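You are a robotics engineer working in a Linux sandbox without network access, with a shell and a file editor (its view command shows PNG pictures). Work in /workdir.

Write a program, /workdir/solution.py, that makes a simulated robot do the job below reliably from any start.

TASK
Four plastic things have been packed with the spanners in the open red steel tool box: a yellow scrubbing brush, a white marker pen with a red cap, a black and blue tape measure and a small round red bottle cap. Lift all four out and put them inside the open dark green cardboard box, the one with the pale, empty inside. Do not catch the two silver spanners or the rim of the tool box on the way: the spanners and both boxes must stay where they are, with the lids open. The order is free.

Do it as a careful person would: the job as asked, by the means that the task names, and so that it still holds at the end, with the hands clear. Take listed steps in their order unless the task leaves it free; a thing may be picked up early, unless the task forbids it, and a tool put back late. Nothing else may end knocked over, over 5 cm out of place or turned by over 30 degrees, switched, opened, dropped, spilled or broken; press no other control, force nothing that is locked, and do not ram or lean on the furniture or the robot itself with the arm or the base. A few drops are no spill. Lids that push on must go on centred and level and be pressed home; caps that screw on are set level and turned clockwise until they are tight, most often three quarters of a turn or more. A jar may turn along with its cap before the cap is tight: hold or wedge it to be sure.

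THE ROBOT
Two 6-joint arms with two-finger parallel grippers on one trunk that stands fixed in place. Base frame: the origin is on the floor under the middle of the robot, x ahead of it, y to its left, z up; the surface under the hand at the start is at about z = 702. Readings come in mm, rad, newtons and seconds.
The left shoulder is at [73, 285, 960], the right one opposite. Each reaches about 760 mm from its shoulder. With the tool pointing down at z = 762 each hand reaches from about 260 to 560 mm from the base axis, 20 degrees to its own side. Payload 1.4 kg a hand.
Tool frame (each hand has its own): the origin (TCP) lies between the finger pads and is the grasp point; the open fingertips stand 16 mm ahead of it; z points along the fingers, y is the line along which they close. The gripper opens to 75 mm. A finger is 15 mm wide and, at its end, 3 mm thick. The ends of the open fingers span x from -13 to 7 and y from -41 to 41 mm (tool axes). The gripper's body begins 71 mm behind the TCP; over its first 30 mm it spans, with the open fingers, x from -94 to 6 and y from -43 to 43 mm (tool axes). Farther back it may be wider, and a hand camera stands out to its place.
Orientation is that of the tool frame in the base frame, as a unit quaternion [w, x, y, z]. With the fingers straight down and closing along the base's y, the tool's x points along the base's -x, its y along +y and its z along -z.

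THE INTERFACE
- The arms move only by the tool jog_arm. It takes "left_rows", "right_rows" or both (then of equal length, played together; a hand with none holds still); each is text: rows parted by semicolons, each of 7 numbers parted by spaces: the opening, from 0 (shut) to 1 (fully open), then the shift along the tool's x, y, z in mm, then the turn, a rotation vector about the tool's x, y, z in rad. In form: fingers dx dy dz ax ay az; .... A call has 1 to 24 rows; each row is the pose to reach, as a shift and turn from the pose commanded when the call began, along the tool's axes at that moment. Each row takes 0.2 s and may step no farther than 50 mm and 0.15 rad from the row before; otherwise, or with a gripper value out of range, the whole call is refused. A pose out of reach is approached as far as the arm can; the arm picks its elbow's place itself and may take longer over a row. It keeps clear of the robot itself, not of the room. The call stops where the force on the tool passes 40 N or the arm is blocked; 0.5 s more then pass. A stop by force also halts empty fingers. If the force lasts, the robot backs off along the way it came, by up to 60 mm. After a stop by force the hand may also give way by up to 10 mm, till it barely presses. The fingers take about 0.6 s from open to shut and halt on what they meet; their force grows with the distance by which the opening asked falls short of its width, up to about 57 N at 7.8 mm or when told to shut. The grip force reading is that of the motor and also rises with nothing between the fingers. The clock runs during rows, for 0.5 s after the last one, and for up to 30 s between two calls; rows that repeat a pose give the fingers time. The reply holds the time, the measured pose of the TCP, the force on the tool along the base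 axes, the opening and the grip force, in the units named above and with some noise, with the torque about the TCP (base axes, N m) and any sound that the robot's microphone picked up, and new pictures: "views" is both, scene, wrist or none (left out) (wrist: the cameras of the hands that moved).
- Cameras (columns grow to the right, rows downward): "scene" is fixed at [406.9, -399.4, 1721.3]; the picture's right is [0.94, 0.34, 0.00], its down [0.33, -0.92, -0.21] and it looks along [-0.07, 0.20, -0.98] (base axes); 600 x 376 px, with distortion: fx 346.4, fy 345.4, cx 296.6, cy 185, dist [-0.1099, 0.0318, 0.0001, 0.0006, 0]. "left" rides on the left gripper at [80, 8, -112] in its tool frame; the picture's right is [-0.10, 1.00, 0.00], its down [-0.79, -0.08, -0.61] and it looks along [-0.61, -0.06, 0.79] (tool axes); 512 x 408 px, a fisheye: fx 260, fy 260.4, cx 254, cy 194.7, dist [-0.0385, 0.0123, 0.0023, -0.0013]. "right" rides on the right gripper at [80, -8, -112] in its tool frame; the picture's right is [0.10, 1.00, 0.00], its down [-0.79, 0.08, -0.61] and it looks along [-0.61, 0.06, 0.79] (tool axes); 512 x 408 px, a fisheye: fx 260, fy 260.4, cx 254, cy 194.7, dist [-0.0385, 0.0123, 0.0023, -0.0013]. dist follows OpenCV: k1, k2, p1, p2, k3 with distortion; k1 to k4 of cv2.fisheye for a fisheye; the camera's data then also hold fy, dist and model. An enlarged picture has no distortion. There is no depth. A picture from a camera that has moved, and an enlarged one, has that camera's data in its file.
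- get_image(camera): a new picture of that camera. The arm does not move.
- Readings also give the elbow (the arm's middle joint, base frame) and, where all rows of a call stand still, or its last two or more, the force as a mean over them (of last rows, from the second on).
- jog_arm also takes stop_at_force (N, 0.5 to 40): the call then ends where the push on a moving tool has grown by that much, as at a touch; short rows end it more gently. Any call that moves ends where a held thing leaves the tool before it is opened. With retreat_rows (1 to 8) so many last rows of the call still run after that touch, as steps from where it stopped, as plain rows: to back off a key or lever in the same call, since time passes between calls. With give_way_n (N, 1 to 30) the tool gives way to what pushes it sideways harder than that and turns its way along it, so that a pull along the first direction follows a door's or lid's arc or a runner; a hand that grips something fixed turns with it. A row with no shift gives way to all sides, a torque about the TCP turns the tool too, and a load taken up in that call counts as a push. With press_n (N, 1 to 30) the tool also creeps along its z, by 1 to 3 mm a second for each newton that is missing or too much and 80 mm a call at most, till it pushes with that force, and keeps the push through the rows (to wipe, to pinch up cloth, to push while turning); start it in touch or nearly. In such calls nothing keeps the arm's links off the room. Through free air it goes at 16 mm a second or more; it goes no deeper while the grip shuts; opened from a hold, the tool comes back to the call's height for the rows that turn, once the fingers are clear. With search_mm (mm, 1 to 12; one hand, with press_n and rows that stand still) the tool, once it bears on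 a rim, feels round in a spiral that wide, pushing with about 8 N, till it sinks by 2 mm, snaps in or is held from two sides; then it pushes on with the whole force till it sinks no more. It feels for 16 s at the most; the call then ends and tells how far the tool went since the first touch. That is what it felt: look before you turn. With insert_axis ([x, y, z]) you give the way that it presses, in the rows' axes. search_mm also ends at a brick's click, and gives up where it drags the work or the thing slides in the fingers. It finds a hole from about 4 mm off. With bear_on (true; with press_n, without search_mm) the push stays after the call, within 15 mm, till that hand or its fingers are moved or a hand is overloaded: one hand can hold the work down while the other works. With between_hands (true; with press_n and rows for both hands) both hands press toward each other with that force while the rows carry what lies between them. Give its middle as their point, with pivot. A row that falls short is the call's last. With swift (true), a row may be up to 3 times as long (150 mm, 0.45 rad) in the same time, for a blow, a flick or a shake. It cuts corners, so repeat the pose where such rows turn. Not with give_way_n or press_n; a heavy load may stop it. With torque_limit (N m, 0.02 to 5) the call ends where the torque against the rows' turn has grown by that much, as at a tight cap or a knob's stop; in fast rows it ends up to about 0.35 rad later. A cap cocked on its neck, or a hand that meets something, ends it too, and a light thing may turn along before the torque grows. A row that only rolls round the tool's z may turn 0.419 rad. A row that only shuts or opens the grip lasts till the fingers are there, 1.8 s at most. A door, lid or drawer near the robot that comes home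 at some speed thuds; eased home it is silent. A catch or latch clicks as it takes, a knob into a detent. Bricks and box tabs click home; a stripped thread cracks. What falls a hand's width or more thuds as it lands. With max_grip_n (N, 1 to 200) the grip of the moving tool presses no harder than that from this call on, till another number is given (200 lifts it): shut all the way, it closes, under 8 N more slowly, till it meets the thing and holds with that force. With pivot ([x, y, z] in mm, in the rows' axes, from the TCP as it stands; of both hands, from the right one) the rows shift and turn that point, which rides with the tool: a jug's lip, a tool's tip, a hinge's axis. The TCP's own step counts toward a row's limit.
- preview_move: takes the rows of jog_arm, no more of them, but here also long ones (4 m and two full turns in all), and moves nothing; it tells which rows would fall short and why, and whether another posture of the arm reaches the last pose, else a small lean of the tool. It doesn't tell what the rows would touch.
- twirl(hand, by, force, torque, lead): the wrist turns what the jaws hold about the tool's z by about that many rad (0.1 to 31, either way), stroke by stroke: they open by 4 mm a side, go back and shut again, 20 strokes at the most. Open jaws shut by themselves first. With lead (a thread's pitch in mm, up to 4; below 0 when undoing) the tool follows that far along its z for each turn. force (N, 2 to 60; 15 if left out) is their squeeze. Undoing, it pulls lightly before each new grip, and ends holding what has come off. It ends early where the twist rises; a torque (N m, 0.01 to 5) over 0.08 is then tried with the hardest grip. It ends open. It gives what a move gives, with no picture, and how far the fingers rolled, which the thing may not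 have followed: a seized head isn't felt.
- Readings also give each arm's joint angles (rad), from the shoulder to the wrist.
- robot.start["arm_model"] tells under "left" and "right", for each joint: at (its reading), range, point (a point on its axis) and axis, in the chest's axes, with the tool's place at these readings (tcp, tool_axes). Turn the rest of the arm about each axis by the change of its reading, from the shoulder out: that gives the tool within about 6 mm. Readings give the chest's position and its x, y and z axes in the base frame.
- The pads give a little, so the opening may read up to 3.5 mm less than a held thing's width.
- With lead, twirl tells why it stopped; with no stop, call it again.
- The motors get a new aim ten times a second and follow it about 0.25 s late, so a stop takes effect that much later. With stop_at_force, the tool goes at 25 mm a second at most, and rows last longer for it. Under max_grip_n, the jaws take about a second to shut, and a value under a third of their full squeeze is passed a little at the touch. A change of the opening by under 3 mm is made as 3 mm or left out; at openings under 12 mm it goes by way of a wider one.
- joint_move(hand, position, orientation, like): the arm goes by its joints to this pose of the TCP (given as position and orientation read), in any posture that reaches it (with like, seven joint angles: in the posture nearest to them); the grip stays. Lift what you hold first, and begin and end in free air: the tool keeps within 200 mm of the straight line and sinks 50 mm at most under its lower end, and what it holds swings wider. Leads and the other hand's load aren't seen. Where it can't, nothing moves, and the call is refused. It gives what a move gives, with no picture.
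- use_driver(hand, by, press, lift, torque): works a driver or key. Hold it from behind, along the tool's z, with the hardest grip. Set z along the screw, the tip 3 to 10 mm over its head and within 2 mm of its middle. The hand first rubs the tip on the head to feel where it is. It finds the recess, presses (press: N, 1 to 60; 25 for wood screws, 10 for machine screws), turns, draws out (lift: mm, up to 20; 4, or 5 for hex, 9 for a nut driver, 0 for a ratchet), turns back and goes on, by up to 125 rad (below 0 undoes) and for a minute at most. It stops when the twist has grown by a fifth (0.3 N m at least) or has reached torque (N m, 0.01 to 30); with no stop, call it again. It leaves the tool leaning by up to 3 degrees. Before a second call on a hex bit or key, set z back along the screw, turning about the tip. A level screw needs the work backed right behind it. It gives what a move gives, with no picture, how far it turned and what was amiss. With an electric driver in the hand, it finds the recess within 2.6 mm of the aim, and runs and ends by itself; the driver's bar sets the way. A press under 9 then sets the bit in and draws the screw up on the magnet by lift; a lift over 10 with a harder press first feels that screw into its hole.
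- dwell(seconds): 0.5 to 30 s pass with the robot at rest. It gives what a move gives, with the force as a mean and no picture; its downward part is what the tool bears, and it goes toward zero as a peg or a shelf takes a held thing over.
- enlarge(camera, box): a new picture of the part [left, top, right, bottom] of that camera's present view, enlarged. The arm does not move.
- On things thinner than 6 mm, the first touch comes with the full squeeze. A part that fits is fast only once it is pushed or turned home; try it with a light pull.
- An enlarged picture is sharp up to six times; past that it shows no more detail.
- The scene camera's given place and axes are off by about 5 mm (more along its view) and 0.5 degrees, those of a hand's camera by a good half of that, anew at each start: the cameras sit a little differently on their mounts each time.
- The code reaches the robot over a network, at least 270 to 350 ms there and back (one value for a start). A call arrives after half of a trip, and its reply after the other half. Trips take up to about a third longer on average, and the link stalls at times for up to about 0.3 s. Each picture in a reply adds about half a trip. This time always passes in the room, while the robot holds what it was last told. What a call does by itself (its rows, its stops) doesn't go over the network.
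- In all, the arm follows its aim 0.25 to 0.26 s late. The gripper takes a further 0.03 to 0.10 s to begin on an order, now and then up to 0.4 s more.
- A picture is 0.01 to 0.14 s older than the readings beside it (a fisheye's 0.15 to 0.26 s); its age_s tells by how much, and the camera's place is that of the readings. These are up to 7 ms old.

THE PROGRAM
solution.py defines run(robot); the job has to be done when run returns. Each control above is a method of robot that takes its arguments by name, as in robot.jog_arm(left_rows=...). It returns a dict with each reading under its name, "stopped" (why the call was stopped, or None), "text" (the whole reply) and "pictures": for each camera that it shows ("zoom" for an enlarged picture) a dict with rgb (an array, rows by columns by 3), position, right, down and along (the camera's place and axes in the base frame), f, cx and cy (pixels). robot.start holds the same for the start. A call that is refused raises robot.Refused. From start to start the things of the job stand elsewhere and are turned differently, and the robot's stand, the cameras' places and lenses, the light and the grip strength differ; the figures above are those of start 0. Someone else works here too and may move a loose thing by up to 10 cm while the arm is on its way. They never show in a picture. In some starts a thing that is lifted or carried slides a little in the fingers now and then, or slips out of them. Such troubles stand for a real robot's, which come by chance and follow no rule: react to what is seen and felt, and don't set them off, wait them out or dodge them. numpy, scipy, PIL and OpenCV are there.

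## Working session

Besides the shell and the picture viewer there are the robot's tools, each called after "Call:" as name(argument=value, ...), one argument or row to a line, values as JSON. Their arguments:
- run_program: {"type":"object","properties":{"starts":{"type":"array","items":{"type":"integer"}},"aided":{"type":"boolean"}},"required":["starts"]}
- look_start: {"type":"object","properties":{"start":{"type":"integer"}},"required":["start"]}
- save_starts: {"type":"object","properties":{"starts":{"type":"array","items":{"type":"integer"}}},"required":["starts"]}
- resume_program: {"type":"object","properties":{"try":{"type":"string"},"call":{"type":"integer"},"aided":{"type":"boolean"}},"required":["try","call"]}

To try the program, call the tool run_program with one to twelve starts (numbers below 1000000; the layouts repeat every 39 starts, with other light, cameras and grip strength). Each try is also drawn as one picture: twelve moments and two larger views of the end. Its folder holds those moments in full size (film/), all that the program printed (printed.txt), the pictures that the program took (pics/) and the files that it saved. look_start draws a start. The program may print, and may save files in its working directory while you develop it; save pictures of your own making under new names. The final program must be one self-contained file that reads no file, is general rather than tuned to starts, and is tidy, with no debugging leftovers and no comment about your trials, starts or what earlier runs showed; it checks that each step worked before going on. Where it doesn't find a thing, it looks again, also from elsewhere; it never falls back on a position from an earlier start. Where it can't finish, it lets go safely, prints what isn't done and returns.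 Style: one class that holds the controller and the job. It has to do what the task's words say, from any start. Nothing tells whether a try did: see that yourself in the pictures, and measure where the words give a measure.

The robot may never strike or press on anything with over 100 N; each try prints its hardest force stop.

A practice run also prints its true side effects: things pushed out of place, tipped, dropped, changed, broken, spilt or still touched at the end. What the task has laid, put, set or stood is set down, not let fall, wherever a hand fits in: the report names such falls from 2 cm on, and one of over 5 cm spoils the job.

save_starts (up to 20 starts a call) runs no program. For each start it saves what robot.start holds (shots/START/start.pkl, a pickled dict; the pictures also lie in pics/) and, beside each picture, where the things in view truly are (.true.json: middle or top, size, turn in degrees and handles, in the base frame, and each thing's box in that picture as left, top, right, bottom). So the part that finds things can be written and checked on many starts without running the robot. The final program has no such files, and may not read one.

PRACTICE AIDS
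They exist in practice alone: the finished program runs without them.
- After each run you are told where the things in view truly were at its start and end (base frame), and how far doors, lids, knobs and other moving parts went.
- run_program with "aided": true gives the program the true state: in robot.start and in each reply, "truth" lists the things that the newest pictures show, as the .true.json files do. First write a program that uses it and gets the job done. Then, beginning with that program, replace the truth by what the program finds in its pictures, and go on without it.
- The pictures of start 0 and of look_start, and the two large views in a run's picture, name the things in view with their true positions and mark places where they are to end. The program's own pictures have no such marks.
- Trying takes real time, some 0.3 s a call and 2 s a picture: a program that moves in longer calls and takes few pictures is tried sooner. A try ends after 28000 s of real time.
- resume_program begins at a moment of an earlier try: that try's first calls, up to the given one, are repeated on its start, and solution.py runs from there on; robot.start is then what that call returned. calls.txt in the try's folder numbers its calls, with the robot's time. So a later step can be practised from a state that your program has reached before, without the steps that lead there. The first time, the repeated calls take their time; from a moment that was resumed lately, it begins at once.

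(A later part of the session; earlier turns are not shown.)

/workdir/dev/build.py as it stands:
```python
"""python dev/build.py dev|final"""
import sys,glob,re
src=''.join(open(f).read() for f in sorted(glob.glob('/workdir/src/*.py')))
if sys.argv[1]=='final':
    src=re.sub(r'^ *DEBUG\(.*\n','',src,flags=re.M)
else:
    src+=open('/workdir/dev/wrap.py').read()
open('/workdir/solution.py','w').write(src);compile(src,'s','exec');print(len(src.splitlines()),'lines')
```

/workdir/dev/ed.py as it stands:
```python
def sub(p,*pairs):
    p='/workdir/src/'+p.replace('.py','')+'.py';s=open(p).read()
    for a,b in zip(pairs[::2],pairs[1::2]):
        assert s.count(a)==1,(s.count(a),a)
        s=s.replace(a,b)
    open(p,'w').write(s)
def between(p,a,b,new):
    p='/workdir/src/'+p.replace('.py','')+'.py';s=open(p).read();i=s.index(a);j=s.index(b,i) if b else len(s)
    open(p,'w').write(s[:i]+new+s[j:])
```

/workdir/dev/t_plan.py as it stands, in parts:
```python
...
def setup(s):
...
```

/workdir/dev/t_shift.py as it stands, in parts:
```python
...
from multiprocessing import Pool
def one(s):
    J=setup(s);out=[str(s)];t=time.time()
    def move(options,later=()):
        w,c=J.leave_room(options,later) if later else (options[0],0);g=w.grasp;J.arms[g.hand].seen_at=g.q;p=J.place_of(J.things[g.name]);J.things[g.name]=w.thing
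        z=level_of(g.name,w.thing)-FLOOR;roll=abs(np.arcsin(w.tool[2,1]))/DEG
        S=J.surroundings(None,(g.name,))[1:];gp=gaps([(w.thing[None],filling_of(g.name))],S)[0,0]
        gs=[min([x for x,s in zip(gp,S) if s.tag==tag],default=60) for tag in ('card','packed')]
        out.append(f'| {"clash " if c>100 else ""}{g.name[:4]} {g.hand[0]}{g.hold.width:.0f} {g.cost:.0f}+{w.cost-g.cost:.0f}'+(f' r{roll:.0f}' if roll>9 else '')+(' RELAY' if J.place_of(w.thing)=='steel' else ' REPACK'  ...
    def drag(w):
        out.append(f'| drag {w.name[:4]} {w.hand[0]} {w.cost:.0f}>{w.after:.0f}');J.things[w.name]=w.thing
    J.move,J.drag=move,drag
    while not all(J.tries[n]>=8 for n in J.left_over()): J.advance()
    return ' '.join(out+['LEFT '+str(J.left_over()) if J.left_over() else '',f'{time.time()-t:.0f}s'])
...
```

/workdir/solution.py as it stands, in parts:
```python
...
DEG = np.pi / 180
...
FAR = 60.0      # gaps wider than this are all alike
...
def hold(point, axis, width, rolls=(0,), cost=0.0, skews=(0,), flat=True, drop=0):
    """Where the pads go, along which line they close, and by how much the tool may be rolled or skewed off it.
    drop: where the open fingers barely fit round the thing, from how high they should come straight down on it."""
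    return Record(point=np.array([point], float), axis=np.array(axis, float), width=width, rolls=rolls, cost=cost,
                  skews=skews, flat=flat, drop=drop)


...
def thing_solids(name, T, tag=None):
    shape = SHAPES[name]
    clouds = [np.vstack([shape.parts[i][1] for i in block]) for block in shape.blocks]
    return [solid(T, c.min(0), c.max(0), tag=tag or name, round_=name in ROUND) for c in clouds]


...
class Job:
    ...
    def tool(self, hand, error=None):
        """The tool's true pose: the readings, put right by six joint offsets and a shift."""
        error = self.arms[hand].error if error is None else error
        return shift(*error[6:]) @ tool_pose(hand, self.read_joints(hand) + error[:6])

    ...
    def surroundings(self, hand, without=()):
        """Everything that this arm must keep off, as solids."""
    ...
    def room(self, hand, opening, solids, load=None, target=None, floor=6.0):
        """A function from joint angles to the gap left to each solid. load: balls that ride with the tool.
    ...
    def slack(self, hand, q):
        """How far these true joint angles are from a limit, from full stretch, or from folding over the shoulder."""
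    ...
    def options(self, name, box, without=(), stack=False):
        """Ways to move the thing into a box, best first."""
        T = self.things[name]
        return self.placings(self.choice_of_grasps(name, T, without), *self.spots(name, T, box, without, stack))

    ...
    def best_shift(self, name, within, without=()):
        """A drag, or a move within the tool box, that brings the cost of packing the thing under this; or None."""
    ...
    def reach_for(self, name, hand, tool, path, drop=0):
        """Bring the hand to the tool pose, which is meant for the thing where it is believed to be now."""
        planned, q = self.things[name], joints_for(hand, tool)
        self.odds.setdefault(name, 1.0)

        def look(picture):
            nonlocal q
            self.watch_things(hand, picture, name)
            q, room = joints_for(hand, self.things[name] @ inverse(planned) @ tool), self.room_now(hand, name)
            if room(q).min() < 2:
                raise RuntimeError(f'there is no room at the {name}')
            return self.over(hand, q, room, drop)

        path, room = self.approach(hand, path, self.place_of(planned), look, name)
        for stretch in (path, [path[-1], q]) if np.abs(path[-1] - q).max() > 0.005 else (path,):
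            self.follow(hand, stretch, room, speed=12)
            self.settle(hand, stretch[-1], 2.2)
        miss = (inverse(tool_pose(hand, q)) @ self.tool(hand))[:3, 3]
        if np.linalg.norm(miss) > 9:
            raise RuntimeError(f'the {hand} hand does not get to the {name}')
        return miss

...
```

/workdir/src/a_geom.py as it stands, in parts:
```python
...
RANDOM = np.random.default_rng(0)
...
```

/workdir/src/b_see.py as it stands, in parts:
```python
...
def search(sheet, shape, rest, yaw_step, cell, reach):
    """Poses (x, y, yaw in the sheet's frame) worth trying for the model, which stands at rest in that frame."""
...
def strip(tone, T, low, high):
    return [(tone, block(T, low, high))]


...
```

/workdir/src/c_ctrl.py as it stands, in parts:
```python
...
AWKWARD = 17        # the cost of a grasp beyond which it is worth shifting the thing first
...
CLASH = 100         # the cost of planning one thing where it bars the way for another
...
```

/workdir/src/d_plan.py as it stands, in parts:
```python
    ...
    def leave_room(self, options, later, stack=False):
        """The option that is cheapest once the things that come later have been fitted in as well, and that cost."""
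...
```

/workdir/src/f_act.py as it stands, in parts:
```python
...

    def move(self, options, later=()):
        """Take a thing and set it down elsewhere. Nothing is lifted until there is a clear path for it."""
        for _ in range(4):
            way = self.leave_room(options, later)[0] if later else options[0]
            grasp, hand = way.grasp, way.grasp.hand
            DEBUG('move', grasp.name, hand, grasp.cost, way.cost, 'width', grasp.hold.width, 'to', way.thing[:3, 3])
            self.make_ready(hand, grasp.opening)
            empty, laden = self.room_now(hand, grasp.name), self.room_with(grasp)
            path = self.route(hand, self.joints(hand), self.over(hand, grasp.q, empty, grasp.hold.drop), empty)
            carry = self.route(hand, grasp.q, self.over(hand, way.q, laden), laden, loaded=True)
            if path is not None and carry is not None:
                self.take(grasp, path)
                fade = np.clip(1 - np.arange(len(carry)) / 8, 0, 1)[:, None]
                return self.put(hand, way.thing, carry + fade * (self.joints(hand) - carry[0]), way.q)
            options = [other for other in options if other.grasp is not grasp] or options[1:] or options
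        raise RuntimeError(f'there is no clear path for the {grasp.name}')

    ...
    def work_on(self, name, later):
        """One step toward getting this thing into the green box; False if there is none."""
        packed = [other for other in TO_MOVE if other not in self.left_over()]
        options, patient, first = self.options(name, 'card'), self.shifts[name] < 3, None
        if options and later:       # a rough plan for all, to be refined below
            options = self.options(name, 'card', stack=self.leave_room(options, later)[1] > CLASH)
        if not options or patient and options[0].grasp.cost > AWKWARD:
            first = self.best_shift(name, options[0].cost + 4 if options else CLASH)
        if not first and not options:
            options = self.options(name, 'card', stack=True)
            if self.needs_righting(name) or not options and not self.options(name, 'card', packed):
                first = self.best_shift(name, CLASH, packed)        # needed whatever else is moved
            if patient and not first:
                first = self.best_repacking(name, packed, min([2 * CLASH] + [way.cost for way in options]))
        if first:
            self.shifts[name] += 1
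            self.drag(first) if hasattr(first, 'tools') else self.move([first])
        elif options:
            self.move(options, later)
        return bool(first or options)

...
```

Call:
run_program(
  starts=[7816,7857,7906,7950,8050,8140,730581,3928],
  aided=true,
)

```text
start 7816: the program ran to its end; ended at 114 s after 24 calls; force stops 0; side effects: tape measure is still touched; picture: runs/036_start7816/film.png
truly, at the start (base frame, mm): scrubbing brush middle [671.0, 3.0, 747.0], turned -90.0 degrees; green brake pad box middle [401.0, -233.0, 737.0], turned -2.0 degrees; marker pen middle [551.0, 0.0, 714.0], turned -90.0 degrees; tape measure middle [440.0, 40.0, 738.0], turned -90.0 degrees; lid middle [441.0, -50.0, 716.0], turned -90.0 degrees; spanner middle [616.0, 37.0, 709.0], turned -90.0 degrees; spanner middle [501.0, 10.0, 708.0], turned -90.0 degrees; green brake pad box lid middle [409.0, -72.0, 840.0], turned to 150.0 degrees (shut 0.0, open 150.0); tool box lid middle [561.0, 186.0, 896.0], turned to 100.0 degrees (shut 0.0, open 100.0); red tool box middle [561.0, 20.0, 740.0], turned 0.0 degrees; fuel bottle cap middle [650.0, -300.0, 886.0], turned -90.0 degrees; fuel bottle middle [650.0, -300.0, 797.0], turned -90.0 degrees; right tool box latch middle [701.0, -109.0, 764.0], turned to 0.0 degrees (shut 0.0, open 60.0)
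truly, at the end (base frame, mm): scrubbing brush middle [671.0, 3.0, 747.0], turned -90.0 degrees; green brake pad box middle [401.0, -233.0, 737.0], turned -2.0 degrees; marker pen middle [551.0, 0.0, 714.0], turned -90.0 degrees; tape measure middle [436.0, 34.0, 742.0], turned -90.0 degrees; lid middle [441.0, -50.0, 716.0], turned -90.0 degrees; spanner middle [616.0, 37.0, 709.0], turned -90.0 degrees; spanner middle [501.0, 10.0, 708.0], turned -90.0 degrees; red tool box middle [561.0, 20.0, 740.0], turned 0.0 degrees; green brake pad box lid middle [409.0, -72.0, 840.0], turned to 150.0 degrees (shut 0.0, open 150.0); left tool box latch middle [421.0, -109.0, 764.0], turned to 0.0 degrees (shut 0.0, open 60.0); tool box lid middle [561.0, 186.0, 896.0], turned to 100.0 degrees (shut 0.0, open 100.0); right tool box latch middle [701.0, -109.0, 764.0], turned to 0.0 degrees (shut 0.0, open 60.0); fuel bottle middle [650.0, -300.0, 797.0], turned -90.0 degrees; fuel bottle cap middle [650.0, -300.0, 886.0], turned -90.0 degrees; index card middle [850.0, -100.0, 703.0], turned -84.0 degrees
truly, parts that move: green brake pad box lid turns from 0 (shut) to 150 (open) degrees: 150 at the start, 150 to 150 on the way, 150 at the end; tool box lid turns from 0 (shut) to 100 (open) degrees: 100 at the start, 100 to 100 on the way, 100 at the end; right tool box latch turns from 0 (shut) to 60 (open) degrees: 0 at the start, 0 to 0 on the way, 0 at the end; crimper anvil slides from 0 (shut) to 11 (open) mm: -0 at the start, -0 to -0 on the way, -0 at the end; left tool box latch turns from 0 (shut) to 60 (open) degrees: 0 at the start, 0 to 0 on the way, 0 at the end
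grasp right 68 15.1 roll 0 lean 10
down True pushed [0. 0. 0. 0. 0.] belief off [8.2 0.9 0. ] [-3.9, -3.8, 1.7]
shut 71.5 [ 0. -1.  0.  0. -1.]
lifted 71.5 [-4. -6.  4.  0.  1.]

start 7857: the program ran to its end; ended at 99 s after 21 calls; force stops 0; side effects: tape measure is still touched; picture: runs/036_start7857/film.png
truly, at the start (base frame, mm): scrubbing brush middle [620.0, 3.0, 747.0], turned -90.0 degrees; green brake pad box middle [369.0, -225.0, 737.0], turned 1.0 degrees; marker pen middle [500.0, 0.0, 714.0], turned -90.0 degrees; tape measure middle [389.0, 40.0, 738.0], turned -90.0 degrees; lid middle [390.0, -50.0, 716.0], turned -90.0 degrees; spanner middle [565.0, 37.0, 709.0], turned -90.0 degrees; spanner middle [450.0, 10.0, 708.0], turned -90.0 degrees; green brake pad box lid middle [368.0, -64.0, 840.0], turned to 150.0 degrees (shut 0.0, open 150.0); tool box lid middle [510.0, 186.0, 896.0], turned to 100.0 degrees (shut 0.0, open 100.0); red tool box middle [510.0, 20.0, 740.0], turned 0.0 degrees; fuel bottle cap middle [650.0, -300.0, 886.0], turned -90.0 degrees; right tool box latch middle [650.0, -109.0, 764.0], turned to 0.0 degrees (shut 0.0, open 60.0); fuel bottle middle [650.0, -300.0, 797.0], turned -90.0 degrees
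truly, at the end (base frame, mm): scrubbing brush middle [620.0, 3.0, 747.0], turned -90.0 degrees; green brake pad box middle [369.0, -225.0, 737.0], turned 1.0 degrees; marker pen middle [500.0, 0.0, 714.0], turned -90.0 degrees; tape measure middle [385.0, 34.0, 740.0], turned -91.0 degrees; lid middle [390.0, -50.0, 716.0], turned -90.0 degrees; spanner middle [565.0, 37.0, 709.0], turned -90.0 degrees; spanner middle [450.0, 10.0, 708.0], turned -90.0 degrees; red tool box middle [510.0, 20.0, 740.0], turned 0.0 degrees; green brake pad box lid middle [368.0, -64.0, 840.0], turned to 150.0 degrees (shut 0.0, open 150.0); left tool box latch middle [370.0, -109.0, 764.0], turned to 0.0 degrees (shut 0.0, open 60.0); tool box lid middle [510.0, 186.0, 896.0], turned to 100.0 degrees (shut 0.0, open 100.0); right tool box latch middle [650.0, -109.0, 764.0], turned to 0.0 degrees (shut 0.0, open 60.0); spark plugs carton middle [615.0, 275.0, 729.0], turned -99.0 degrees; fuel bottle middle [650.0, -300.0, 797.0], turned -90.0 degrees; fuel bottle cap middle [650.0, -300.0, 886.0], turned -90.0 degrees
truly, parts that move: green brake pad box lid turns from 0 (shut) to 150 (open) degrees: 150 at the start, 150 to 150 on the way, 150 at the end; tool box lid turns from 0 (shut) to 100 (open) degrees: 100 at the start, 100 to 100 on the way, 100 at the end; right tool box latch turns from 0 (shut) to 60 (open) degrees: 0 at the start, 0 to 0 on the way, 0 at the end; left tool box latch turns from 0 (shut) to 60 (open) degrees: 0 at the start, 0 to 0 on the way, 0 at the end
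grasp right 68 13.6 roll 0 lean 0
down True pushed [-1. -1.  0. -1.  0.] belief off [-1.1 -1.1  0. ] [-5.3, -4.7, 0.7]
shut 71.8 [-1. -2.  1. -1. -1.]
lifted 71.8 [-4. -6.  2. -1.  0.]

start 7906: the program ran to its end; ended at 117 s after 26 calls; force stops 0; side effects: tape measure is still touched; picture: runs/036_start7906/film.png
truly, at the start (base frame, mm): scrubbing brush middle [592.0, 3.0, 747.0], turned -90.0 degrees; green brake pad box middle [294.0, -215.0, 737.0], turned -12.0 degrees; marker pen middle [472.0, 0.0, 714.0], turned -90.0 degrees; tape measure middle [361.0, 40.0, 738.0], turned -90.0 degrees; lid middle [362.0, -50.0, 716.0], turned -90.0 degrees; spanner middle [537.0, 37.0, 709.0], turned -90.0 degrees; spanner middle [422.0, 10.0, 708.0], turned -90.0 degrees; green brake pad box lid middle [330.0, -58.0, 840.0], turned to 150.0 degrees (shut 0.0, open 150.0); tool box lid middle [482.0, 186.0, 896.0], turned to 100.0 degrees (shut 0.0, open 100.0); fuel bottle cap middle [600.0, -300.0, 886.0], turned -90.0 degrees; red tool box middle [482.0, 20.0, 740.0], turned 0.0 degrees; fuel bottle middle [600.0, -300.0, 797.0], turned -90.0 degrees; right tool box latch middle [622.0, -109.0, 764.0], turned to 0.0 degrees (shut 0.0, open 60.0); spark plugs carton middle [565.0, 275.0, 729.0], turned -99.0 degrees
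truly, at the end (base frame, mm): scrubbing brush middle [592.0, 3.0, 747.0], turned -90.0 degrees; green brake pad box middle [294.0, -215.0, 737.0], turned -12.0 degrees; marker pen middle [472.0, 0.0, 714.0], turned -90.0 degrees; tape measure middle [359.0, 35.0, 741.0], turned -90.0 degrees; lid middle [362.0, -50.0, 716.0], turned -90.0 degrees; spanner middle [537.0, 37.0, 709.0], turned -90.0 degrees; spanner middle [422.0, 10.0, 708.0], turned -90.0 degrees; red tool box middle [482.0, 20.0, 740.0], turned 0.0 degrees; green brake pad box lid middle [330.0, -58.0, 840.0], turned to 150.0 degrees (shut 0.0, open 150.0); left tool box latch middle [342.0, -109.0, 764.0], turned to 0.0 degrees (shut 0.0, open 60.0); tool box lid middle [482.0, 186.0, 896.0], turned to 100.0 degrees (shut 0.0, open 100.0); right tool box latch middle [622.0, -109.0, 764.0], turned to 0.0 degrees (shut 0.0, open 60.0); spark plugs carton middle [565.0, 275.0, 729.0], turned -99.0 degrees; fuel bottle middle [600.0, -300.0, 797.0], turned -90.0 degrees; fuel bottle cap middle [600.0, -300.0, 886.0], turned -90.0 degrees
truly, parts that move: green brake pad box lid turns from 0 (shut) to 150 (open) degrees: 150 at the start, 150 to 150 on the way, 150 at the end; tool box lid turns from 0 (shut) to 100 (open) degrees: 100 at the start, 100 to 100 on the way, 100 at the end; right tool box latch turns from 0 (shut) to 60 (open) degrees: 0 at the start, 0 to 0 on the way, 0 at the end; crimper anvil slides from 0 (shut) to 11 (open) mm: -0 at the start, -0 to -0 on the way, -0 at the end; left tool box latch turns from 0 (shut) to 60 (open) degrees: 0 at the start, 0 to 0 on the way, 0 at the end
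grasp right 68 14.3 roll 0 lean 10
down True pushed [0. 0. 0. 0. 0.] belief off [  0.4 -12.8   0. ] [0.4, 0.0, 1.3]
shut 72.1 [ 0. -1.  1.  0. -1.]
lifted 72.1 [-2. -5.  3.  0.  0.]

start 7950: the program ran to its end; ended at 107 s after 26 calls; force stops 0; side effects: tape measure is still touched; picture: runs/036_start7950/film.png
truly, at the start (base frame, mm): scrubbing brush middle [660.0, 137.0, 747.0], turned -90.0 degrees; green brake pad box middle [464.0, -118.0, 737.0], turned -10.0 degrees; marker pen middle [540.0, 134.0, 714.0], turned -90.0 degrees; tape measure middle [429.0, 174.0, 738.0], turned -90.0 degrees; lid middle [430.0, 84.0, 716.0], turned -90.0 degrees; spanner middle [605.0, 171.0, 709.0], turned -90.0 degrees; spanner middle [490.0, 144.0, 708.0], turned -90.0 degrees; left tool box latch middle [410.0, 25.0, 764.0], turned to 0.0 degrees (shut 0.0, open 60.0); green brake pad box lid middle [495.0, 40.0, 840.0], turned to 150.0 degrees (shut 0.0, open 150.0); tool box lid middle [550.0, 320.0, 896.0], turned to 100.0 degrees (shut 0.0, open 100.0); red tool box middle [550.0, 154.0, 740.0], turned 0.0 degrees
truly, at the end (base frame, mm): scrubbing brush middle [660.0, 137.0, 747.0], turned -90.0 degrees; green brake pad box middle [464.0, -118.0, 737.0], turned -10.0 degrees; marker pen middle [540.0, 134.0, 714.0], turned -90.0 degrees; tape measure middle [425.0, 167.0, 740.0], turned -91.0 degrees; lid middle [430.0, 84.0, 716.0], turned -90.0 degrees; spanner middle [605.0, 171.0, 709.0], turned -90.0 degrees; spanner middle [490.0, 144.0, 708.0], turned -90.0 degrees; red tool box middle [550.0, 154.0, 740.0], turned 0.0 degrees; left tool box latch middle [410.0, 25.0, 764.0], turned to 0.0 degrees (shut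 0.0, open 60.0); green brake pad box lid middle [495.0, 40.0, 840.0], turned to 150.0 degrees (shut 0.0, open 150.0); tool box lid middle [550.0, 320.0, 896.0], turned to 100.0 degrees (shut 0.0, open 100.0); right tool box latch middle [690.0, 25.0, 764.0], turned to 0.0 degrees (shut 0.0, open 60.0)
truly, parts that move: left tool box latch turns from 0 (shut) to 60 (open) degrees: 0 at the start, 0 to 0 on the way, 0 at the end; green brake pad box lid turns from 0 (shut) to 150 (open) degrees: 150 at the start, 150 to 150 on the way, 150 at the end; tool box lid turns from 0 (shut) to 100 (open) degrees: 100 at the start, 100 to 100 on the way, 100 at the end; right tool box latch turns from 0 (shut) to 60 (open) degrees: 0 at the start, 0 to 0 on the way, 0 at the end
grasp right 68 19.7 roll 0 lean 40
down True pushed [0. 0. 0. 0. 0.] belief off [-3.6 -3.   0. ] [-3.7, -7.3, 1.3]
shut 71.4 [ 0. -1.  0.  0. -1.]
lifted 71.4 [-4. -7.  2. -1.  1.]

start 8050: the program ran to its end; ended at 111 s after 23 calls; force stops 0; side effects: tape measure is still touched; picture: runs/036_start8050/film.png
truly, at the start (base frame, mm): scrubbing brush middle [671.0, 3.0, 747.0], turned -90.0 degrees; green brake pad box middle [401.0, -233.0, 737.0], turned -2.0 degrees; marker pen middle [551.0, 0.0, 714.0], turned -90.0 degrees; tape measure middle [440.0, 40.0, 738.0], turned -90.0 degrees; lid middle [441.0, -50.0, 716.0], turned -90.0 degrees; spanner middle [616.0, 37.0, 709.0], turned -90.0 degrees; spanner middle [501.0, 10.0, 708.0], turned -90.0 degrees; green brake pad box lid middle [409.0, -72.0, 840.0], turned to 150.0 degrees (shut 0.0, open 150.0); tool box lid middle [561.0, 186.0, 896.0], turned to 100.0 degrees (shut 0.0, open 100.0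); fuel bottle cap middle [650.0, -300.0, 886.0], turned -90.0 degrees; red tool box middle [561.0, 20.0, 740.0], turned 0.0 degrees
truly, at the end (base frame, mm): scrubbing brush middle [671.0, 3.0, 747.0], turned -90.0 degrees; green brake pad box middle [401.0, -233.0, 737.0], turned -2.0 degrees; marker pen middle [551.0, 0.0, 714.0], turned -90.0 degrees; tape measure middle [435.0, 33.0, 740.0], turned -90.0 degrees; lid middle [441.0, -50.0, 716.0], turned -90.0 degrees; spanner middle [616.0, 37.0, 709.0], turned -90.0 degrees; spanner middle [501.0, 10.0, 708.0], turned -90.0 degrees; red tool box middle [561.0, 20.0, 740.0], turned 0.0 degrees; green brake pad box lid middle [409.0, -72.0, 840.0], turned to 150.0 degrees (shut 0.0, open 150.0); left tool box latch middle [421.0, -109.0, 764.0], turned to 0.0 degrees (shut 0.0, open 60.0); tool box lid middle [561.0, 186.0, 896.0], turned to 100.0 degrees (shut 0.0, open 100.0); spark plugs carton middle [615.0, 275.0, 729.0], turned -99.0 degrees; right tool box latch middle [701.0, -109.0, 764.0], turned to 0.0 degrees (shut 0.0, open 60.0); fuel bottle middle [650.0, -300.0, 797.0], turned -90.0 degrees; fuel bottle cap middle [650.0, -300.0, 886.0], turned -90.0 degrees; index card middle [850.0, -100.0, 703.0], turned -84.0 degrees
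truly, parts that move: green brake pad box lid turns from 0 (shut) to 150 (open) degrees: 150 at the start, 150 to 150 on the way, 150 at the end; tool box lid turns from 0 (shut) to 100 (open) degrees: 100 at the start, 100 to 100 on the way, 100 at the end; right tool box latch turns from 0 (shut) to 60 (open) degrees: 0 at the start, 0 to 0 on the way, 0 at the end; left tool box latch turns from 0 (shut) to 60 (open) degrees: 0 at the start, 0 to 0 on the way, 0 at the end
grasp right 68 14.6 roll 0 lean 10
down True pushed [1. 0. 0. 0. 0.] belief off [ 3.8 -5.3  0. ] [-2.9, -1.2, 1.0]
shut 71.5 [ 1. -1.  0.  0.  0.]
lifted 71.5 [-5. -7.  2.  0.  1.]

start 8140: the program ran to its end; ended at 91 s after 20 calls; force stops 0; side effects: tape measure is still touched; picture: runs/036_start8140/film.png
truly, at the start (base frame, mm): scrubbing brush middle [592.0, 3.0, 747.0], turned -90.0 degrees; green brake pad box middle [294.0, -215.0, 737.0], turned -12.0 degrees; marker pen middle [472.0, 0.0, 714.0], turned -90.0 degrees; tape measure middle [361.0, 40.0, 738.0], turned -90.0 degrees; lid middle [362.0, -50.0, 716.0], turned -90.0 degrees; spanner middle [537.0, 37.0, 709.0], turned -90.0 degrees; spanner middle [422.0, 10.0, 708.0], turned -90.0 degrees; green brake pad box lid middle [330.0, -58.0, 840.0], turned to 150.0 degrees (shut 0.0, open 150.0); left tool box latch middle [342.0, -109.0, 764.0], turned to 0.0 degrees (shut 0.0, open 60.0); fuel bottle cap middle [600.0, -300.0, 886.0], turned -90.0 degrees; tool box lid middle [482.0, 186.0, 896.0], turned to 100.0 degrees (shut 0.0, open 100.0); fuel bottle middle [600.0, -300.0, 797.0], turned -90.0 degrees; right tool box latch middle [622.0, -109.0, 764.0], turned to 0.0 degrees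 (shut 0.0, open 60.0); red tool box middle [482.0, 20.0, 740.0], turned 0.0 degrees; crimper anvil middle [519.0, 694.0, 819.0], slid to -0.0 (shut 0.0, open 11.0); rubber mallet middle [394.0, 653.0, 732.0], turned -126.0 degrees
truly, at the end (base frame, mm): scrubbing brush middle [592.0, 3.0, 747.0], turned -90.0 degrees; green brake pad box middle [294.0, -215.0, 737.0], turned -12.0 degrees; marker pen middle [472.0, 0.0, 714.0], turned -90.0 degrees; tape measure middle [360.0, 35.0, 744.0], turned -90.0 degrees; lid middle [362.0, -50.0, 716.0], turned -90.0 degrees; spanner middle [537.0, 37.0, 709.0], turned -90.0 degrees; spanner middle [422.0, 10.0, 708.0], turned -90.0 degrees; red tool box middle [482.0, 20.0, 740.0], turned 0.0 degrees; green brake pad box lid middle [330.0, -58.0, 840.0], turned to 150.0 degrees (shut 0.0, open 150.0); left tool box latch middle [342.0, -109.0, 764.0], turned to 0.0 degrees (shut 0.0, open 60.0); tool box lid middle [482.0, 186.0, 896.0], turned to 100.0 degrees (shut 0.0, open 100.0); right tool box latch middle [622.0, -109.0, 764.0], turned to 0.0 degrees (shut 0.0, open 60.0); spark plugs carton middle [565.0, 275.0, 729.0], turned -99.0 degrees; fuel bottle middle [600.0, -300.0, 797.0], turned -90.0 degrees; fuel bottle cap middle [600.0, -300.0, 886.0], turned -90.0 degrees
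truly, parts that move: green brake pad box lid turns from 0 (shut) to 150 (open) degrees: 150 at the start, 150 to 150 on the way, 150 at the end; left tool box latch turns from 0 (shut) to 60 (open) degrees: 0 at the start, 0 to 0 on the way, 0 at the end; tool box lid turns from 0 (shut) to 100 (open) degrees: 100 at the start, 100 to 100 on the way, 100 at the end; right tool box latch turns from 0 (shut) to 60 (open) degrees: 0 at the start, 0 to 0 on the way, 0 at the end; crimper anvil slides from 0 (shut) to 11 (open) mm: -0 at the start, -0 to -0 on the way, -0 at the end; crimper jaws turns from 0 (shut) to 6 (open) degrees: -0 at the start, -0 to -0 on the way, -0 at the end; parts scale tare button slides from 0 (shut) to 2 (open) mm: -0 at the start, -0 to -0 on the way, -0 at the end
grasp right 68 14.6 roll 0 lean 10
down True pushed [ 0. -1.  0.  0.  0.] belief off [-4.  -6.6  0. ] [4.4, 3.3, 0.0]
shut 71.5 [ 0. -3.  1.  0.  0.]
lifted 71.5 [-1. -5.  6.  0.  0.]

start 730581: the program ran to its end; ended at 88 s after 19 calls; force stops 0; side effects: tape measure is still touched; picture: runs/036_start730581/film.png
truly, at the start (base frame, mm): scrubbing brush middle [660.0, 137.0, 747.0], turned -90.0 degrees; green brake pad box middle [464.0, -118.0, 737.0], turned -10.0 degrees; marker pen middle [540.0, 134.0, 714.0], turned -90.0 degrees; tape measure middle [429.0, 174.0, 738.0], turned -90.0 degrees; lid middle [430.0, 84.0, 716.0], turned -90.0 degrees; spanner middle [605.0, 171.0, 709.0], turned -90.0 degrees; spanner middle [490.0, 144.0, 708.0], turned -90.0 degrees; tool box lid middle [550.0, 320.0, 896.0], turned to 100.0 degrees (shut 0.0, open 100.0); green brake pad box lid middle [495.0, 40.0, 840.0], turned to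 150.0 degrees (shut 0.0, open 150.0); red tool box middle [550.0, 154.0, 740.0], turned 0.0 degrees; right tool box latch middle [690.0, 25.0, 764.0], turned to 0.0 degrees (shut 0.0, open 60.0)
truly, at the end (base frame, mm): scrubbing brush middle [660.0, 137.0, 747.0], turned -90.0 degrees; green brake pad box middle [464.0, -118.0, 737.0], turned -10.0 degrees; marker pen middle [540.0, 134.0, 714.0], turned -90.0 degrees; tape measure middle [422.0, 175.0, 745.0], turned -90.0 degrees; lid middle [430.0, 84.0, 716.0], turned -90.0 degrees; spanner middle [605.0, 171.0, 709.0], turned -90.0 degrees; spanner middle [490.0, 144.0, 708.0], turned -90.0 degrees; red tool box middle [550.0, 154.0, 740.0], turned 0.0 degrees; left tool box latch middle [410.0, 25.0, 764.0], turned to 0.0 degrees (shut 0.0, open 60.0); green brake pad box lid middle [495.0, 40.0, 840.0], turned to 150.0 degrees (shut 0.0, open 150.0); tool box lid middle [550.0, 320.0, 896.0], turned to 100.0 degrees (shut 0.0, open 100.0); right tool box latch middle [690.0, 25.0, 764.0], turned to 0.0 degrees (shut 0.0, open 60.0); spark plugs carton middle [715.0, 375.0, 729.0], turned -99.0 degrees
truly, parts that move: tool box lid turns from 0 (shut) to 100 (open) degrees: 100 at the start, 100 to 100 on the way, 100 at the end; green brake pad box lid turns from 0 (shut) to 150 (open) degrees: 150 at the start, 150 to 150 on the way, 150 at the end; right tool box latch turns from 0 (shut) to 60 (open) degrees: 0 at the start, 0 to 0 on the way, 0 at the end; left tool box latch turns from 0 (shut) to 60 (open) degrees: 0 at the start, 0 to 0 on the way, 0 at the end
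grasp left 68 14.5 roll 0 lean 20
down True pushed [1. 0. 0. 0. 0.] belief off [-4.3  3.1  0. ] [0.4, 0.6, 1.5]
shut 71.4 [ 1. -2.  0.  0. -1.]
lifted 71.4 [-7.  1.  7.  0.  0.]

start 3928: the program ran to its end; ended at 119 s after 27 calls; force stops 0; side effects: tape measure is still touched; picture: runs/036_start3928/film.png
truly, at the start (base frame, mm): scrubbing brush middle [592.0, 3.0, 747.0], turned -90.0 degrees; green brake pad box middle [294.0, -215.0, 737.0], turned -12.0 degrees; marker pen middle [472.0, 0.0, 714.0], turned -90.0 degrees; tape measure middle [361.0, 40.0, 738.0], turned -90.0 degrees; lid middle [362.0, -50.0, 716.0], turned -90.0 degrees; spanner middle [537.0, 37.0, 709.0], turned -90.0 degrees; spanner middle [422.0, 10.0, 708.0], turned -90.0 degrees; tool box lid middle [482.0, 186.0, 896.0], turned to 100.0 degrees (shut 0.0, open 100.0); green brake pad box lid middle [330.0, -58.0, 840.0], turned to 150.0 degrees (shut 0.0, open 150.0); red tool box middle [482.0, 20.0, 740.0], turned 0.0 degrees; fuel bottle cap middle [600.0, -300.0, 886.0], turned -90.0 degrees; fuel bottle middle [600.0, -300.0, 797.0], turned -90.0 degrees; right tool box latch middle [622.0, -109.0, 764.0], turned to 0.0 degrees (shut 0.0, open 60.0)
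truly, at the end (base frame, mm): scrubbing brush middle [592.0, 3.0, 747.0], turned -90.0 degrees; green brake pad box middle [294.0, -215.0, 737.0], turned -12.0 degrees; marker pen middle [472.0, 0.0, 714.0], turned -90.0 degrees; tape measure middle [359.0, 37.0, 739.0], turned -91.0 degrees; lid middle [362.0, -50.0, 716.0], turned -90.0 degrees; spanner middle [537.0, 37.0, 709.0], turned -90.0 degrees; spanner middle [422.0, 10.0, 708.0], turned -90.0 degrees; red tool box middle [482.0, 20.0, 740.0], turned 0.0 degrees; green brake pad box lid middle [330.0, -58.0, 840.0], turned to 150.0 degrees (shut 0.0, open 150.0); left tool box latch middle [342.0, -109.0, 764.0], turned to 0.0 degrees (shut 0.0, open 60.0); tool box lid middle [482.0, 186.0, 896.0], turned to 100.0 degrees (shut 0.0, open 100.0); right tool box latch middle [622.0, -109.0, 764.0], turned to 0.0 degrees (shut 0.0, open 60.0); spark plugs carton middle [565.0, 275.0, 729.0], turned -99.0 degrees; fuel bottle middle [600.0, -300.0, 797.0], turned -90.0 degrees; fuel bottle cap middle [600.0, -300.0, 886.0], turned -90.0 degrees
truly, parts that move: tool box lid turns from 0 (shut) to 100 (open) degrees: 100 at the start, 100 to 100 on the way, 100 at the end; green brake pad box lid turns from 0 (shut) to 150 (open) degrees: 150 at the start, 150 to 150 on the way, 150 at the end; right tool box latch turns from 0 (shut) to 60 (open) degrees: 0 at the start, 0 to 0 on the way, 0 at the end; crimper anvil slides from 0 (shut) to 11 (open) mm: -0 at the start, -0 to -0 on the way, -0 at the end; left tool box latch turns from 0 (shut) to 60 (open) degrees: 0 at the start, 0 to 0 on the way, 0 at the end
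grasp right 68 14.5 roll 0 lean 10
down True pushed [0. 0. 0. 0. 0.] belief off [ -7.5 -10.7   0. ] [-5.4, -4.9, 2.3]
shut 73.2 [ 0.  0.  0. -1.  0.]
lifted 73.2 [-2. -3.  1. -1.  0.]
```

```bash
cd /workdir && cat > /tmp/e3.py <<'EOF'
from ed import *
sub('f_act','''        """Bring the hand to the tool pose, which is meant for the thing where it is believed to be now."""
''','''        """Bring the hand to the tool pose, which is meant for the thing where it is believed to be now.
        drop: from how high it comes straight down at the end, if there is room for that."""
''')
sub('f_act','''        for stretch in (path, [path[-1], q]) if np.abs(path[-1] - q).max() > 0.005 else (path,):
''','''        stretches = [path] if np.abs(path[-1] - q).max() < 0.005 else [path, [path[-1], q]]
        for stretch in stretches:
''')
EOF
./py /tmp/e3.py && python dev/build.py final && python dev/unused.py && awk 'length>120' solution.py | wc -l && grep -n "DEBUG\|open(\|pickle\|truth" solution.py; cp solution.py dev/final_2.py; md5sum solution.py; rm -rf src_v11; cp -r src src_v11; time ./py dev/t_shift.py 33 55 28 32
```

```text
1968 lines
method __init__
top run
fields []
undefined []
0
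82a90ee46f1012512b2e3c0e9cd3c677  solution.py
33 | mark l16 6+9 r26 | tape l32 27+4 | drag bott l 3>12 | bott l40 4+10 r10 | brus l26 7+14 r32 [7,8]  78s
55 | mark r16 16+2 r12 | tape r68 14+5 | drag bott l 4>6 | bott r40 4+8 r10 | brus r26 6+12 r32 [10,6]  98s
28 | mark r16 6+5 | tape r68 14+5 | drag bott l 4>7 | bott r40 5+13 r20 | brus r26 4+7 r22 [10,10]  105s
32 | mark r16 9+5 r19 | tape r32 14+4 | drag bott l 2>7 | bott r40 4+6 r10 | brus l26 3+10 r22 [11,7]  89s
real	3m8.026s
user	5m30.648s
sys	0m13.852s
```

```bash
cd /workdir && md5sum solution.py dev/final_2.py && cat > dev/t_33.py <<'EOF'
from t_plan import *
s=int(sys.argv[1]);J=setup(s);del J.things['marker pen']
name='tape measure';T=J.things[name]
def show(w):
    g=w.grasp;S=J.surroundings(None,(name,))+thing_solids(name,T)
    gap=J.room(g.hand,g.opening,S,target=name,floor=FAR)(g.q)[0]
    tight=sorted(zip(gap.round(1),[x.tag for x in S]))[:4]
    return f'{g.hand[0]}{g.hold.width} open {g.opening} grasp {g.cost:.1f} all {w.cost:.1f} roll {np.arcsin(g.tool[2,1])/DEG:.0f} lean {np.arccos(-g.tool[2,2])/DEG:.0f} slack {J.slack(g.hand,g.q):.2f} '+' '.join(f'{t}:{v:.0f}' for v,t in tight)
for box in ('card','steel'):
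    seen=set();print(box)
    for w in J.options(name,box):
        k=(w.grasp.hand,w.grasp.hold.width)
        if k not in seen: seen.add(k);print('  ',show(w))
for within in (35,45,60):
    b=J.best_shift(name,within)
    print(within,b and (('drag' if hasattr(b,'tools') else 'relay'),round(b.cost,1),round(b.after,1),(b.thing-T)[:2,3].round()))
EOF
./py dev/t_33.py 33
```

```text
82a90ee46f1012512b2e3c0e9cd3c677  solution.py
82a90ee46f1012512b2e3c0e9cd3c677  dev/final_2.py
card
   l68 open 75.0 grasp 14.4 all 17.7 roll 0 lean 20 slack 1.00 tape measure:8 card lid:25 card lid:26 bottle cap:30
   l32 open 44 grasp 17.2 all 22.1 roll 0 lean 10 slack 0.33 card lid:5 steel:9 steel:12 tape measure:15
   r68 open 75.0 grasp 24.4 all 25.3 roll 0 lean 50 slack 0.25 steel:7 tape measure:8 card lid:10 card lid:10
steel
   l68 open 75.0 grasp 13.6 all 14.4 roll 0 lean 0 slack 0.80 tape measure:8 bottle cap:31 card lid:37 steel:38
   l32 open 44 grasp 17.2 all 18.1 roll 0 lean 10 slack 0.33 card lid:5 steel:9 steel:12 tape measure:15
   r68 open 75.0 grasp 24.4 all 57.7 roll 0 lean 50 slack 0.25 steel:7 tape measure:8 card lid:10 card lid:10
35 ('drag', np.float64(1.4), np.float64(8.9), array([ 7., 39.]))
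45 ('drag', np.float64(1.4), np.float64(8.9), array([ 7., 39.]))
60 ('drag', np.float64(1.4), np.float64(8.9), array([ 7., 39.]))
```

```bash
cd /workdir && for r in 035_start7950 035_start7989 035_start8184 036_start7950 036_start730581 011_start72 012_start111 018_start111 022_start3933; do echo "== $r"; grep -h "\] move tape\|\] drag tape\|Trouble" runs/$r/debug.txt | cut -c1-150; done
```

```text
== 035_start7950
[9 56s] move tape measure right 19.45 26.22 width 68 to [ 444.7 -161.3  705. ]
== 035_start7989
[8 52s] move tape measure right 20.72 30.2 width 68 to [ 539.5 -149.7  705. ]
== 035_start8184
[8 52s] move tape measure right 19.13 25.23 width 68 to [ 450.9 -163.7  705. ]
== 036_start7950
[9 42s] move tape measure right 19.72 27.1 width 68 to [ 446.9 -162.6  705. ]
== 036_start730581
[5 18s] move tape measure left 14.51 26.27 width 68 to [ 375.  -105.6  705. ]
== 011_start72
[24 94s] drag tape measure left 1.94 5.15 [ 23.  -19.3] [9.5 9.5]
[33 127s] drag tape measure left 3.13 5.7 [10.4 59.1] [13.3  0. ]
[43 161s] drag tape measure left 2.85 5.8 [-10.4  59.1] [11.9  0. ]
[52 191s] move tape measure right 25.41 37.86 width 68 to [ 551.7 -133.8  705. ]
== 012_start111
[25 121s] drag tape measure left 1.45 13.71 [ 6.9 39.4] [9.5 0. ]
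[36 162s] move tape measure right 10.39 24.11 width 32 to [ 536.8 -112.6  705. ]
== 018_start111
[11 89s] PRINT Trouble: the brush is not where it was
[35 200s] drag tape measure left 1.41 9.79 [ 6.9 39.4] [9.7 0. ]
[46 257s] drag tape measure left 2.03 8.8 [20.  34.6] [7.9 0. ]
[57 310s] move tape measure right 12.29 23.35 width 32 to [ 523.8 -170.   705. ]
== 022_start3933
[16 91s] PRINT Trouble: there is no clear path for the left arm
[46 221s] move tape measure right 22.67 26.51 width 68 to [ 418.9 -129.4  705. ]
```

```bash
cd /workdir && python - <<'EOF'
import glob,re
for f in sorted(glob.glob('runs/0*/debug.txt')):
    run=f.split('/')[1]
    if not (16<=int(run[:3])<=22) or int(run[:3])==17: continue
    L=[l for l in open(f)];shifts={}
    for i,l in enumerate(L):
        m=re.search(r'\] drag (.*?) (right|left)',l)
        if m: shifts[m[1]]=shifts.get(m[1],0)+1
        m=re.search(r'\] move (.*?) (right|left) (\S+) (\S+) width (\S+)',l)
        if m and float(m[3])>15.5:
            nxt=next((x for x in L[i+1:] if '] put ' in x or 'Trouble' in x),'')
            print(run,'layout',int(run.split('start')[1])%39,m[1],m[2],m[3],m[4],m[5],'drags',shifts.get(m[1],0),'->',re.sub(r'^\[.*?\] ','',nxt)[:60].strip())
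EOF
```

```text
016_start2044 layout 16 marker pen left 16.11 27.15 16.5 drags 0 -> put marker pen [ 1.7 -1.1  1.2] [-4.7, 6.7, 1.8] 15.1
016_start2060 layout 32 tape measure right 16.25 19.13 32 drags 0 -> put tape measure [-1.2  1.   1.6] [0.2, 0.6, 2.6] 31.8
016_start2061 layout 33 tape measure right 20.37 25.89 68 drags 0 -> PRINT Trouble: there is no clear path for the right arm
016_start75 layout 36 tape measure right 19.65 27.51 32 drags 0 -> put tape measure [11.6  8.5 12.7] [4.2, 1.3, 6.6] 31.7
018_start75 layout 36 tape measure right 19.38 33.01 32 drags 0 -> PRINT Trouble: the right arm is 51 mm off its path
022_start3916 layout 16 marker pen right 25.57 27.17 16.5 drags 2 -> put marker pen [ 0.1 -0.6 -1.6] [-0.9, 1.1, 3.3] 15.7
022_start3928 layout 28 tape measure right 15.94 20.82 68 drags 2 -> put tape measure [1.1 0.8 0.9] [-2.1, 0.4, 8.4] 73.2
022_start3933 layout 33 tape measure right 22.67 26.51 68 drags 0 -> put tape measure [-0.7  0.1  5.7] [-2.6, -1.6, 6.3] 72.0
```

```bash
cd /workdir && cat > /tmp/e4.py <<'EOF'
from ed import *
sub('f_act','''    def move(self, options, later=()):
        """Take a thing and set it down elsewhere. Nothing is lifted until there is a clear path for it."""
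        for _ in range(4):
            way = self.leave_room(options, later)[0] if later else options[0]
            grasp, hand = way.grasp, way.grasp.hand
''','''    def choose(self, options, later):
        return self.leave_room(options, later)[0] if later else options[0]

    def move(self, way, options=(), later=()):
        """Take a thing and set it down elsewhere. Nothing is lifted until there is a clear path for it."""
        for _ in range(4):
            grasp, hand = way.grasp, way.grasp.hand
''')
sub('f_act','''            options = [other for other in options if other.grasp is not grasp] or options[1:] or options
''','''            options = [other for other in options if other.grasp is not grasp] or options[1:] or [way]
            way = self.choose(options, later)
''')
sub('f_act','''        if not options or patient and options[0].grasp.cost > AWKWARD:
            first = self.best_shift(name, options[0].cost + 4 if options else CLASH)
        if not first and not options:
            options = self.options(name, 'card', stack=True)
''','''        way = options and self.choose(options, later)
        if not way or patient and way.grasp.cost > AWKWARD:
            first = self.best_shift(name, way.cost + 4 if way else CLASH)
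        if not first and not way:
            options = self.options(name, 'card', stack=True)
            way = options and self.choose(options, later)
''')
sub('f_act','''min([2 * CLASH] + [way.cost for way in options]))''','''min([2 * CLASH] + [other.cost for other in options]))''')
sub('f_act','''self.move([first])
        elif options:
            self.move(options, later)
        return bool(first or options)''','''self.move(first)
        elif way:
            self.move(way, options, later)
        return bool(first or way)''')
EOF
./py /tmp/e4.py && grep -n "def work_on" -A26 src/f_act.py && grep -n "RANDOM =" src/*.py && cp dev/t_shift.py dev/t_shift_old.py && python - <<'EOF'
s=open('/workdir/dev/t_shift.py').read()
s=s.replace("    def move(options,later=()):\n        w,c=J.leave_room(options,later) if later else (options[0],0);g=w.grasp;","    def move(w,options=(),later=()):\n        c=0;g=w.grasp;")
s=s.replace("def one(s):\n    J=setup(s);","def one(s):\n    s,seed=s%1000,s//1000;RANDOM.bit_generator.state=np.random.default_rng(seed).bit_generator.state\n    J=setup(s);")
open('/workdir/dev/t_shift.py','w').write(s)
EOF
time ./py dev/t_shift.py 33 1033 2033 36 1036 2036
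```

```text
159:    def work_on(self, name, later):
160-        """One step toward getting this thing into the green box; False if there is none."""
161-        packed = [other for other in TO_MOVE if other not in self.left_over()]
162-        options, patient, first = self.options(name, 'card'), self.shifts[name] < 3, None
163-        if options and later:       # a rough plan for all, to be refined below
164-            options = self.options(name, 'card', stack=self.leave_room(options, later)[1] > CLASH)
165-        way = options and self.choose(options, later)
166-        if not way or patient and way.grasp.cost > AWKWARD:
167-            first = self.best_shift(name, way.cost + 4 if way else CLASH)
168-        if not first and not way:
169-            options = self.options(name, 'card', stack=True)
170-            way = options and self.choose(options, later)
171-            if self.needs_righting(name) or not options and not self.options(name, 'card', packed):
172-                first = self.best_shift(name, CLASH, packed)        # needed whatever else is moved
173-            if patient and not first:
174-                first = self.best_repacking(name, packed, min([2 * CLASH] + [other.cost for other in options]))
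175-        if first:
176-            self.shifts[name] += 1
177-            self.drag(first) if hasattr(first, 'tools') else self.move(first)
178-        elif way:
179-            self.move(way, options, later)
180-        return bool(first or way)
181-
182-    def advance(self):
183-        """Work on the first thing that allows it; one that has given trouble goes to the back."""
184-        todo = sorted(self.left_over(), key=lambda name: (self.tries[name] - self.shifts[name]) // 4)
185-        for name in todo:
src/a_geom.py:19:RANDOM = np.random.default_rng(0)
33 | mark l16 6+9 r26 | drag tape l 1>8 | tape l32 7+4 | drag bott l 3>12 | bott l40 4+10 r10 | brus l26 7+15 r32 [8,8]  97s
33 | mark l16 6+10 r26 | tape l68 13+14 | drag bott l 3>7 | bott r40 9+8 r10 | brus l26 7+18 r32 [8,5]  67s
33 | mark l16 6+9 r26 | drag tape l 1>8 | tape l32 7+5 | drag bott l 3>11 | bott l40 4+9 r10 | brus l26 7+14 r32 [8,9]  110s
36 | mark l16 11+9 r38 | tape l32 2+1 RELAY | tape r32 3+3 | bott l40 11+13 r20 | brus l26 13+12 r11 [9,8]  89s
36 | mark l16 7+7 r26 | tape r68 14+10 | bott l40 11+13 r20 | brus l26 5+15 r32 [8,6]  59s
36 | mark l16 7+7 r26 | tape r68 14+12 | bott l40 11+12 r20 | brus l26 5+14 r32 [8,8]  55s
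real	4m2.135s
user	6m34.874s
sys	0m50.928s
```

```bash
cd /workdir && grep -n "def move" -A20 src/f_act.py | grep -v DEBUG && ./py dev/t_shift.py > /tmp/shift_all.txt 2>&1; cat /tmp/shift_all.txt
```

```text
107:    def move(self, way, options=(), later=()):
108-        """Take a thing and set it down elsewhere. Nothing is lifted until there is a clear path for it."""
109-        for _ in range(4):
110-            grasp, hand = way.grasp, way.grasp.hand
112-            self.make_ready(hand, grasp.opening)
113-            empty, laden = self.room_now(hand, grasp.name), self.room_with(grasp)
114-            path = self.route(hand, self.joints(hand), self.over(hand, grasp.q, empty, grasp.hold.drop), empty)
115-            carry = self.route(hand, grasp.q, self.over(hand, way.q, laden), laden, loaded=True)
116-            if path is not None and carry is not None:
117-                self.take(grasp, path)
118-                fade = np.clip(1 - np.arange(len(carry)) / 8, 0, 1)[:, None]
119-                return self.put(hand, way.thing, carry + fade * (self.joints(hand) - carry[0]), way.q)
120-            options = [other for other in options if other.grasp is not grasp] or options[1:] or [way]
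121-            way = self.choose(options, later)
122-        raise RuntimeError(f'there is no clear path for the {grasp.name}')
123-
124-    def drag(self, way):
125-        """Press the shut fingertips on the thing's top and slide it to where it is easier to take."""
126-        hand, name, before = way.hand, way.name, self.things[way.name]
Still running in the background as job /tmp/bash_jobs.1000/f672710c41db (pid 15227).
```

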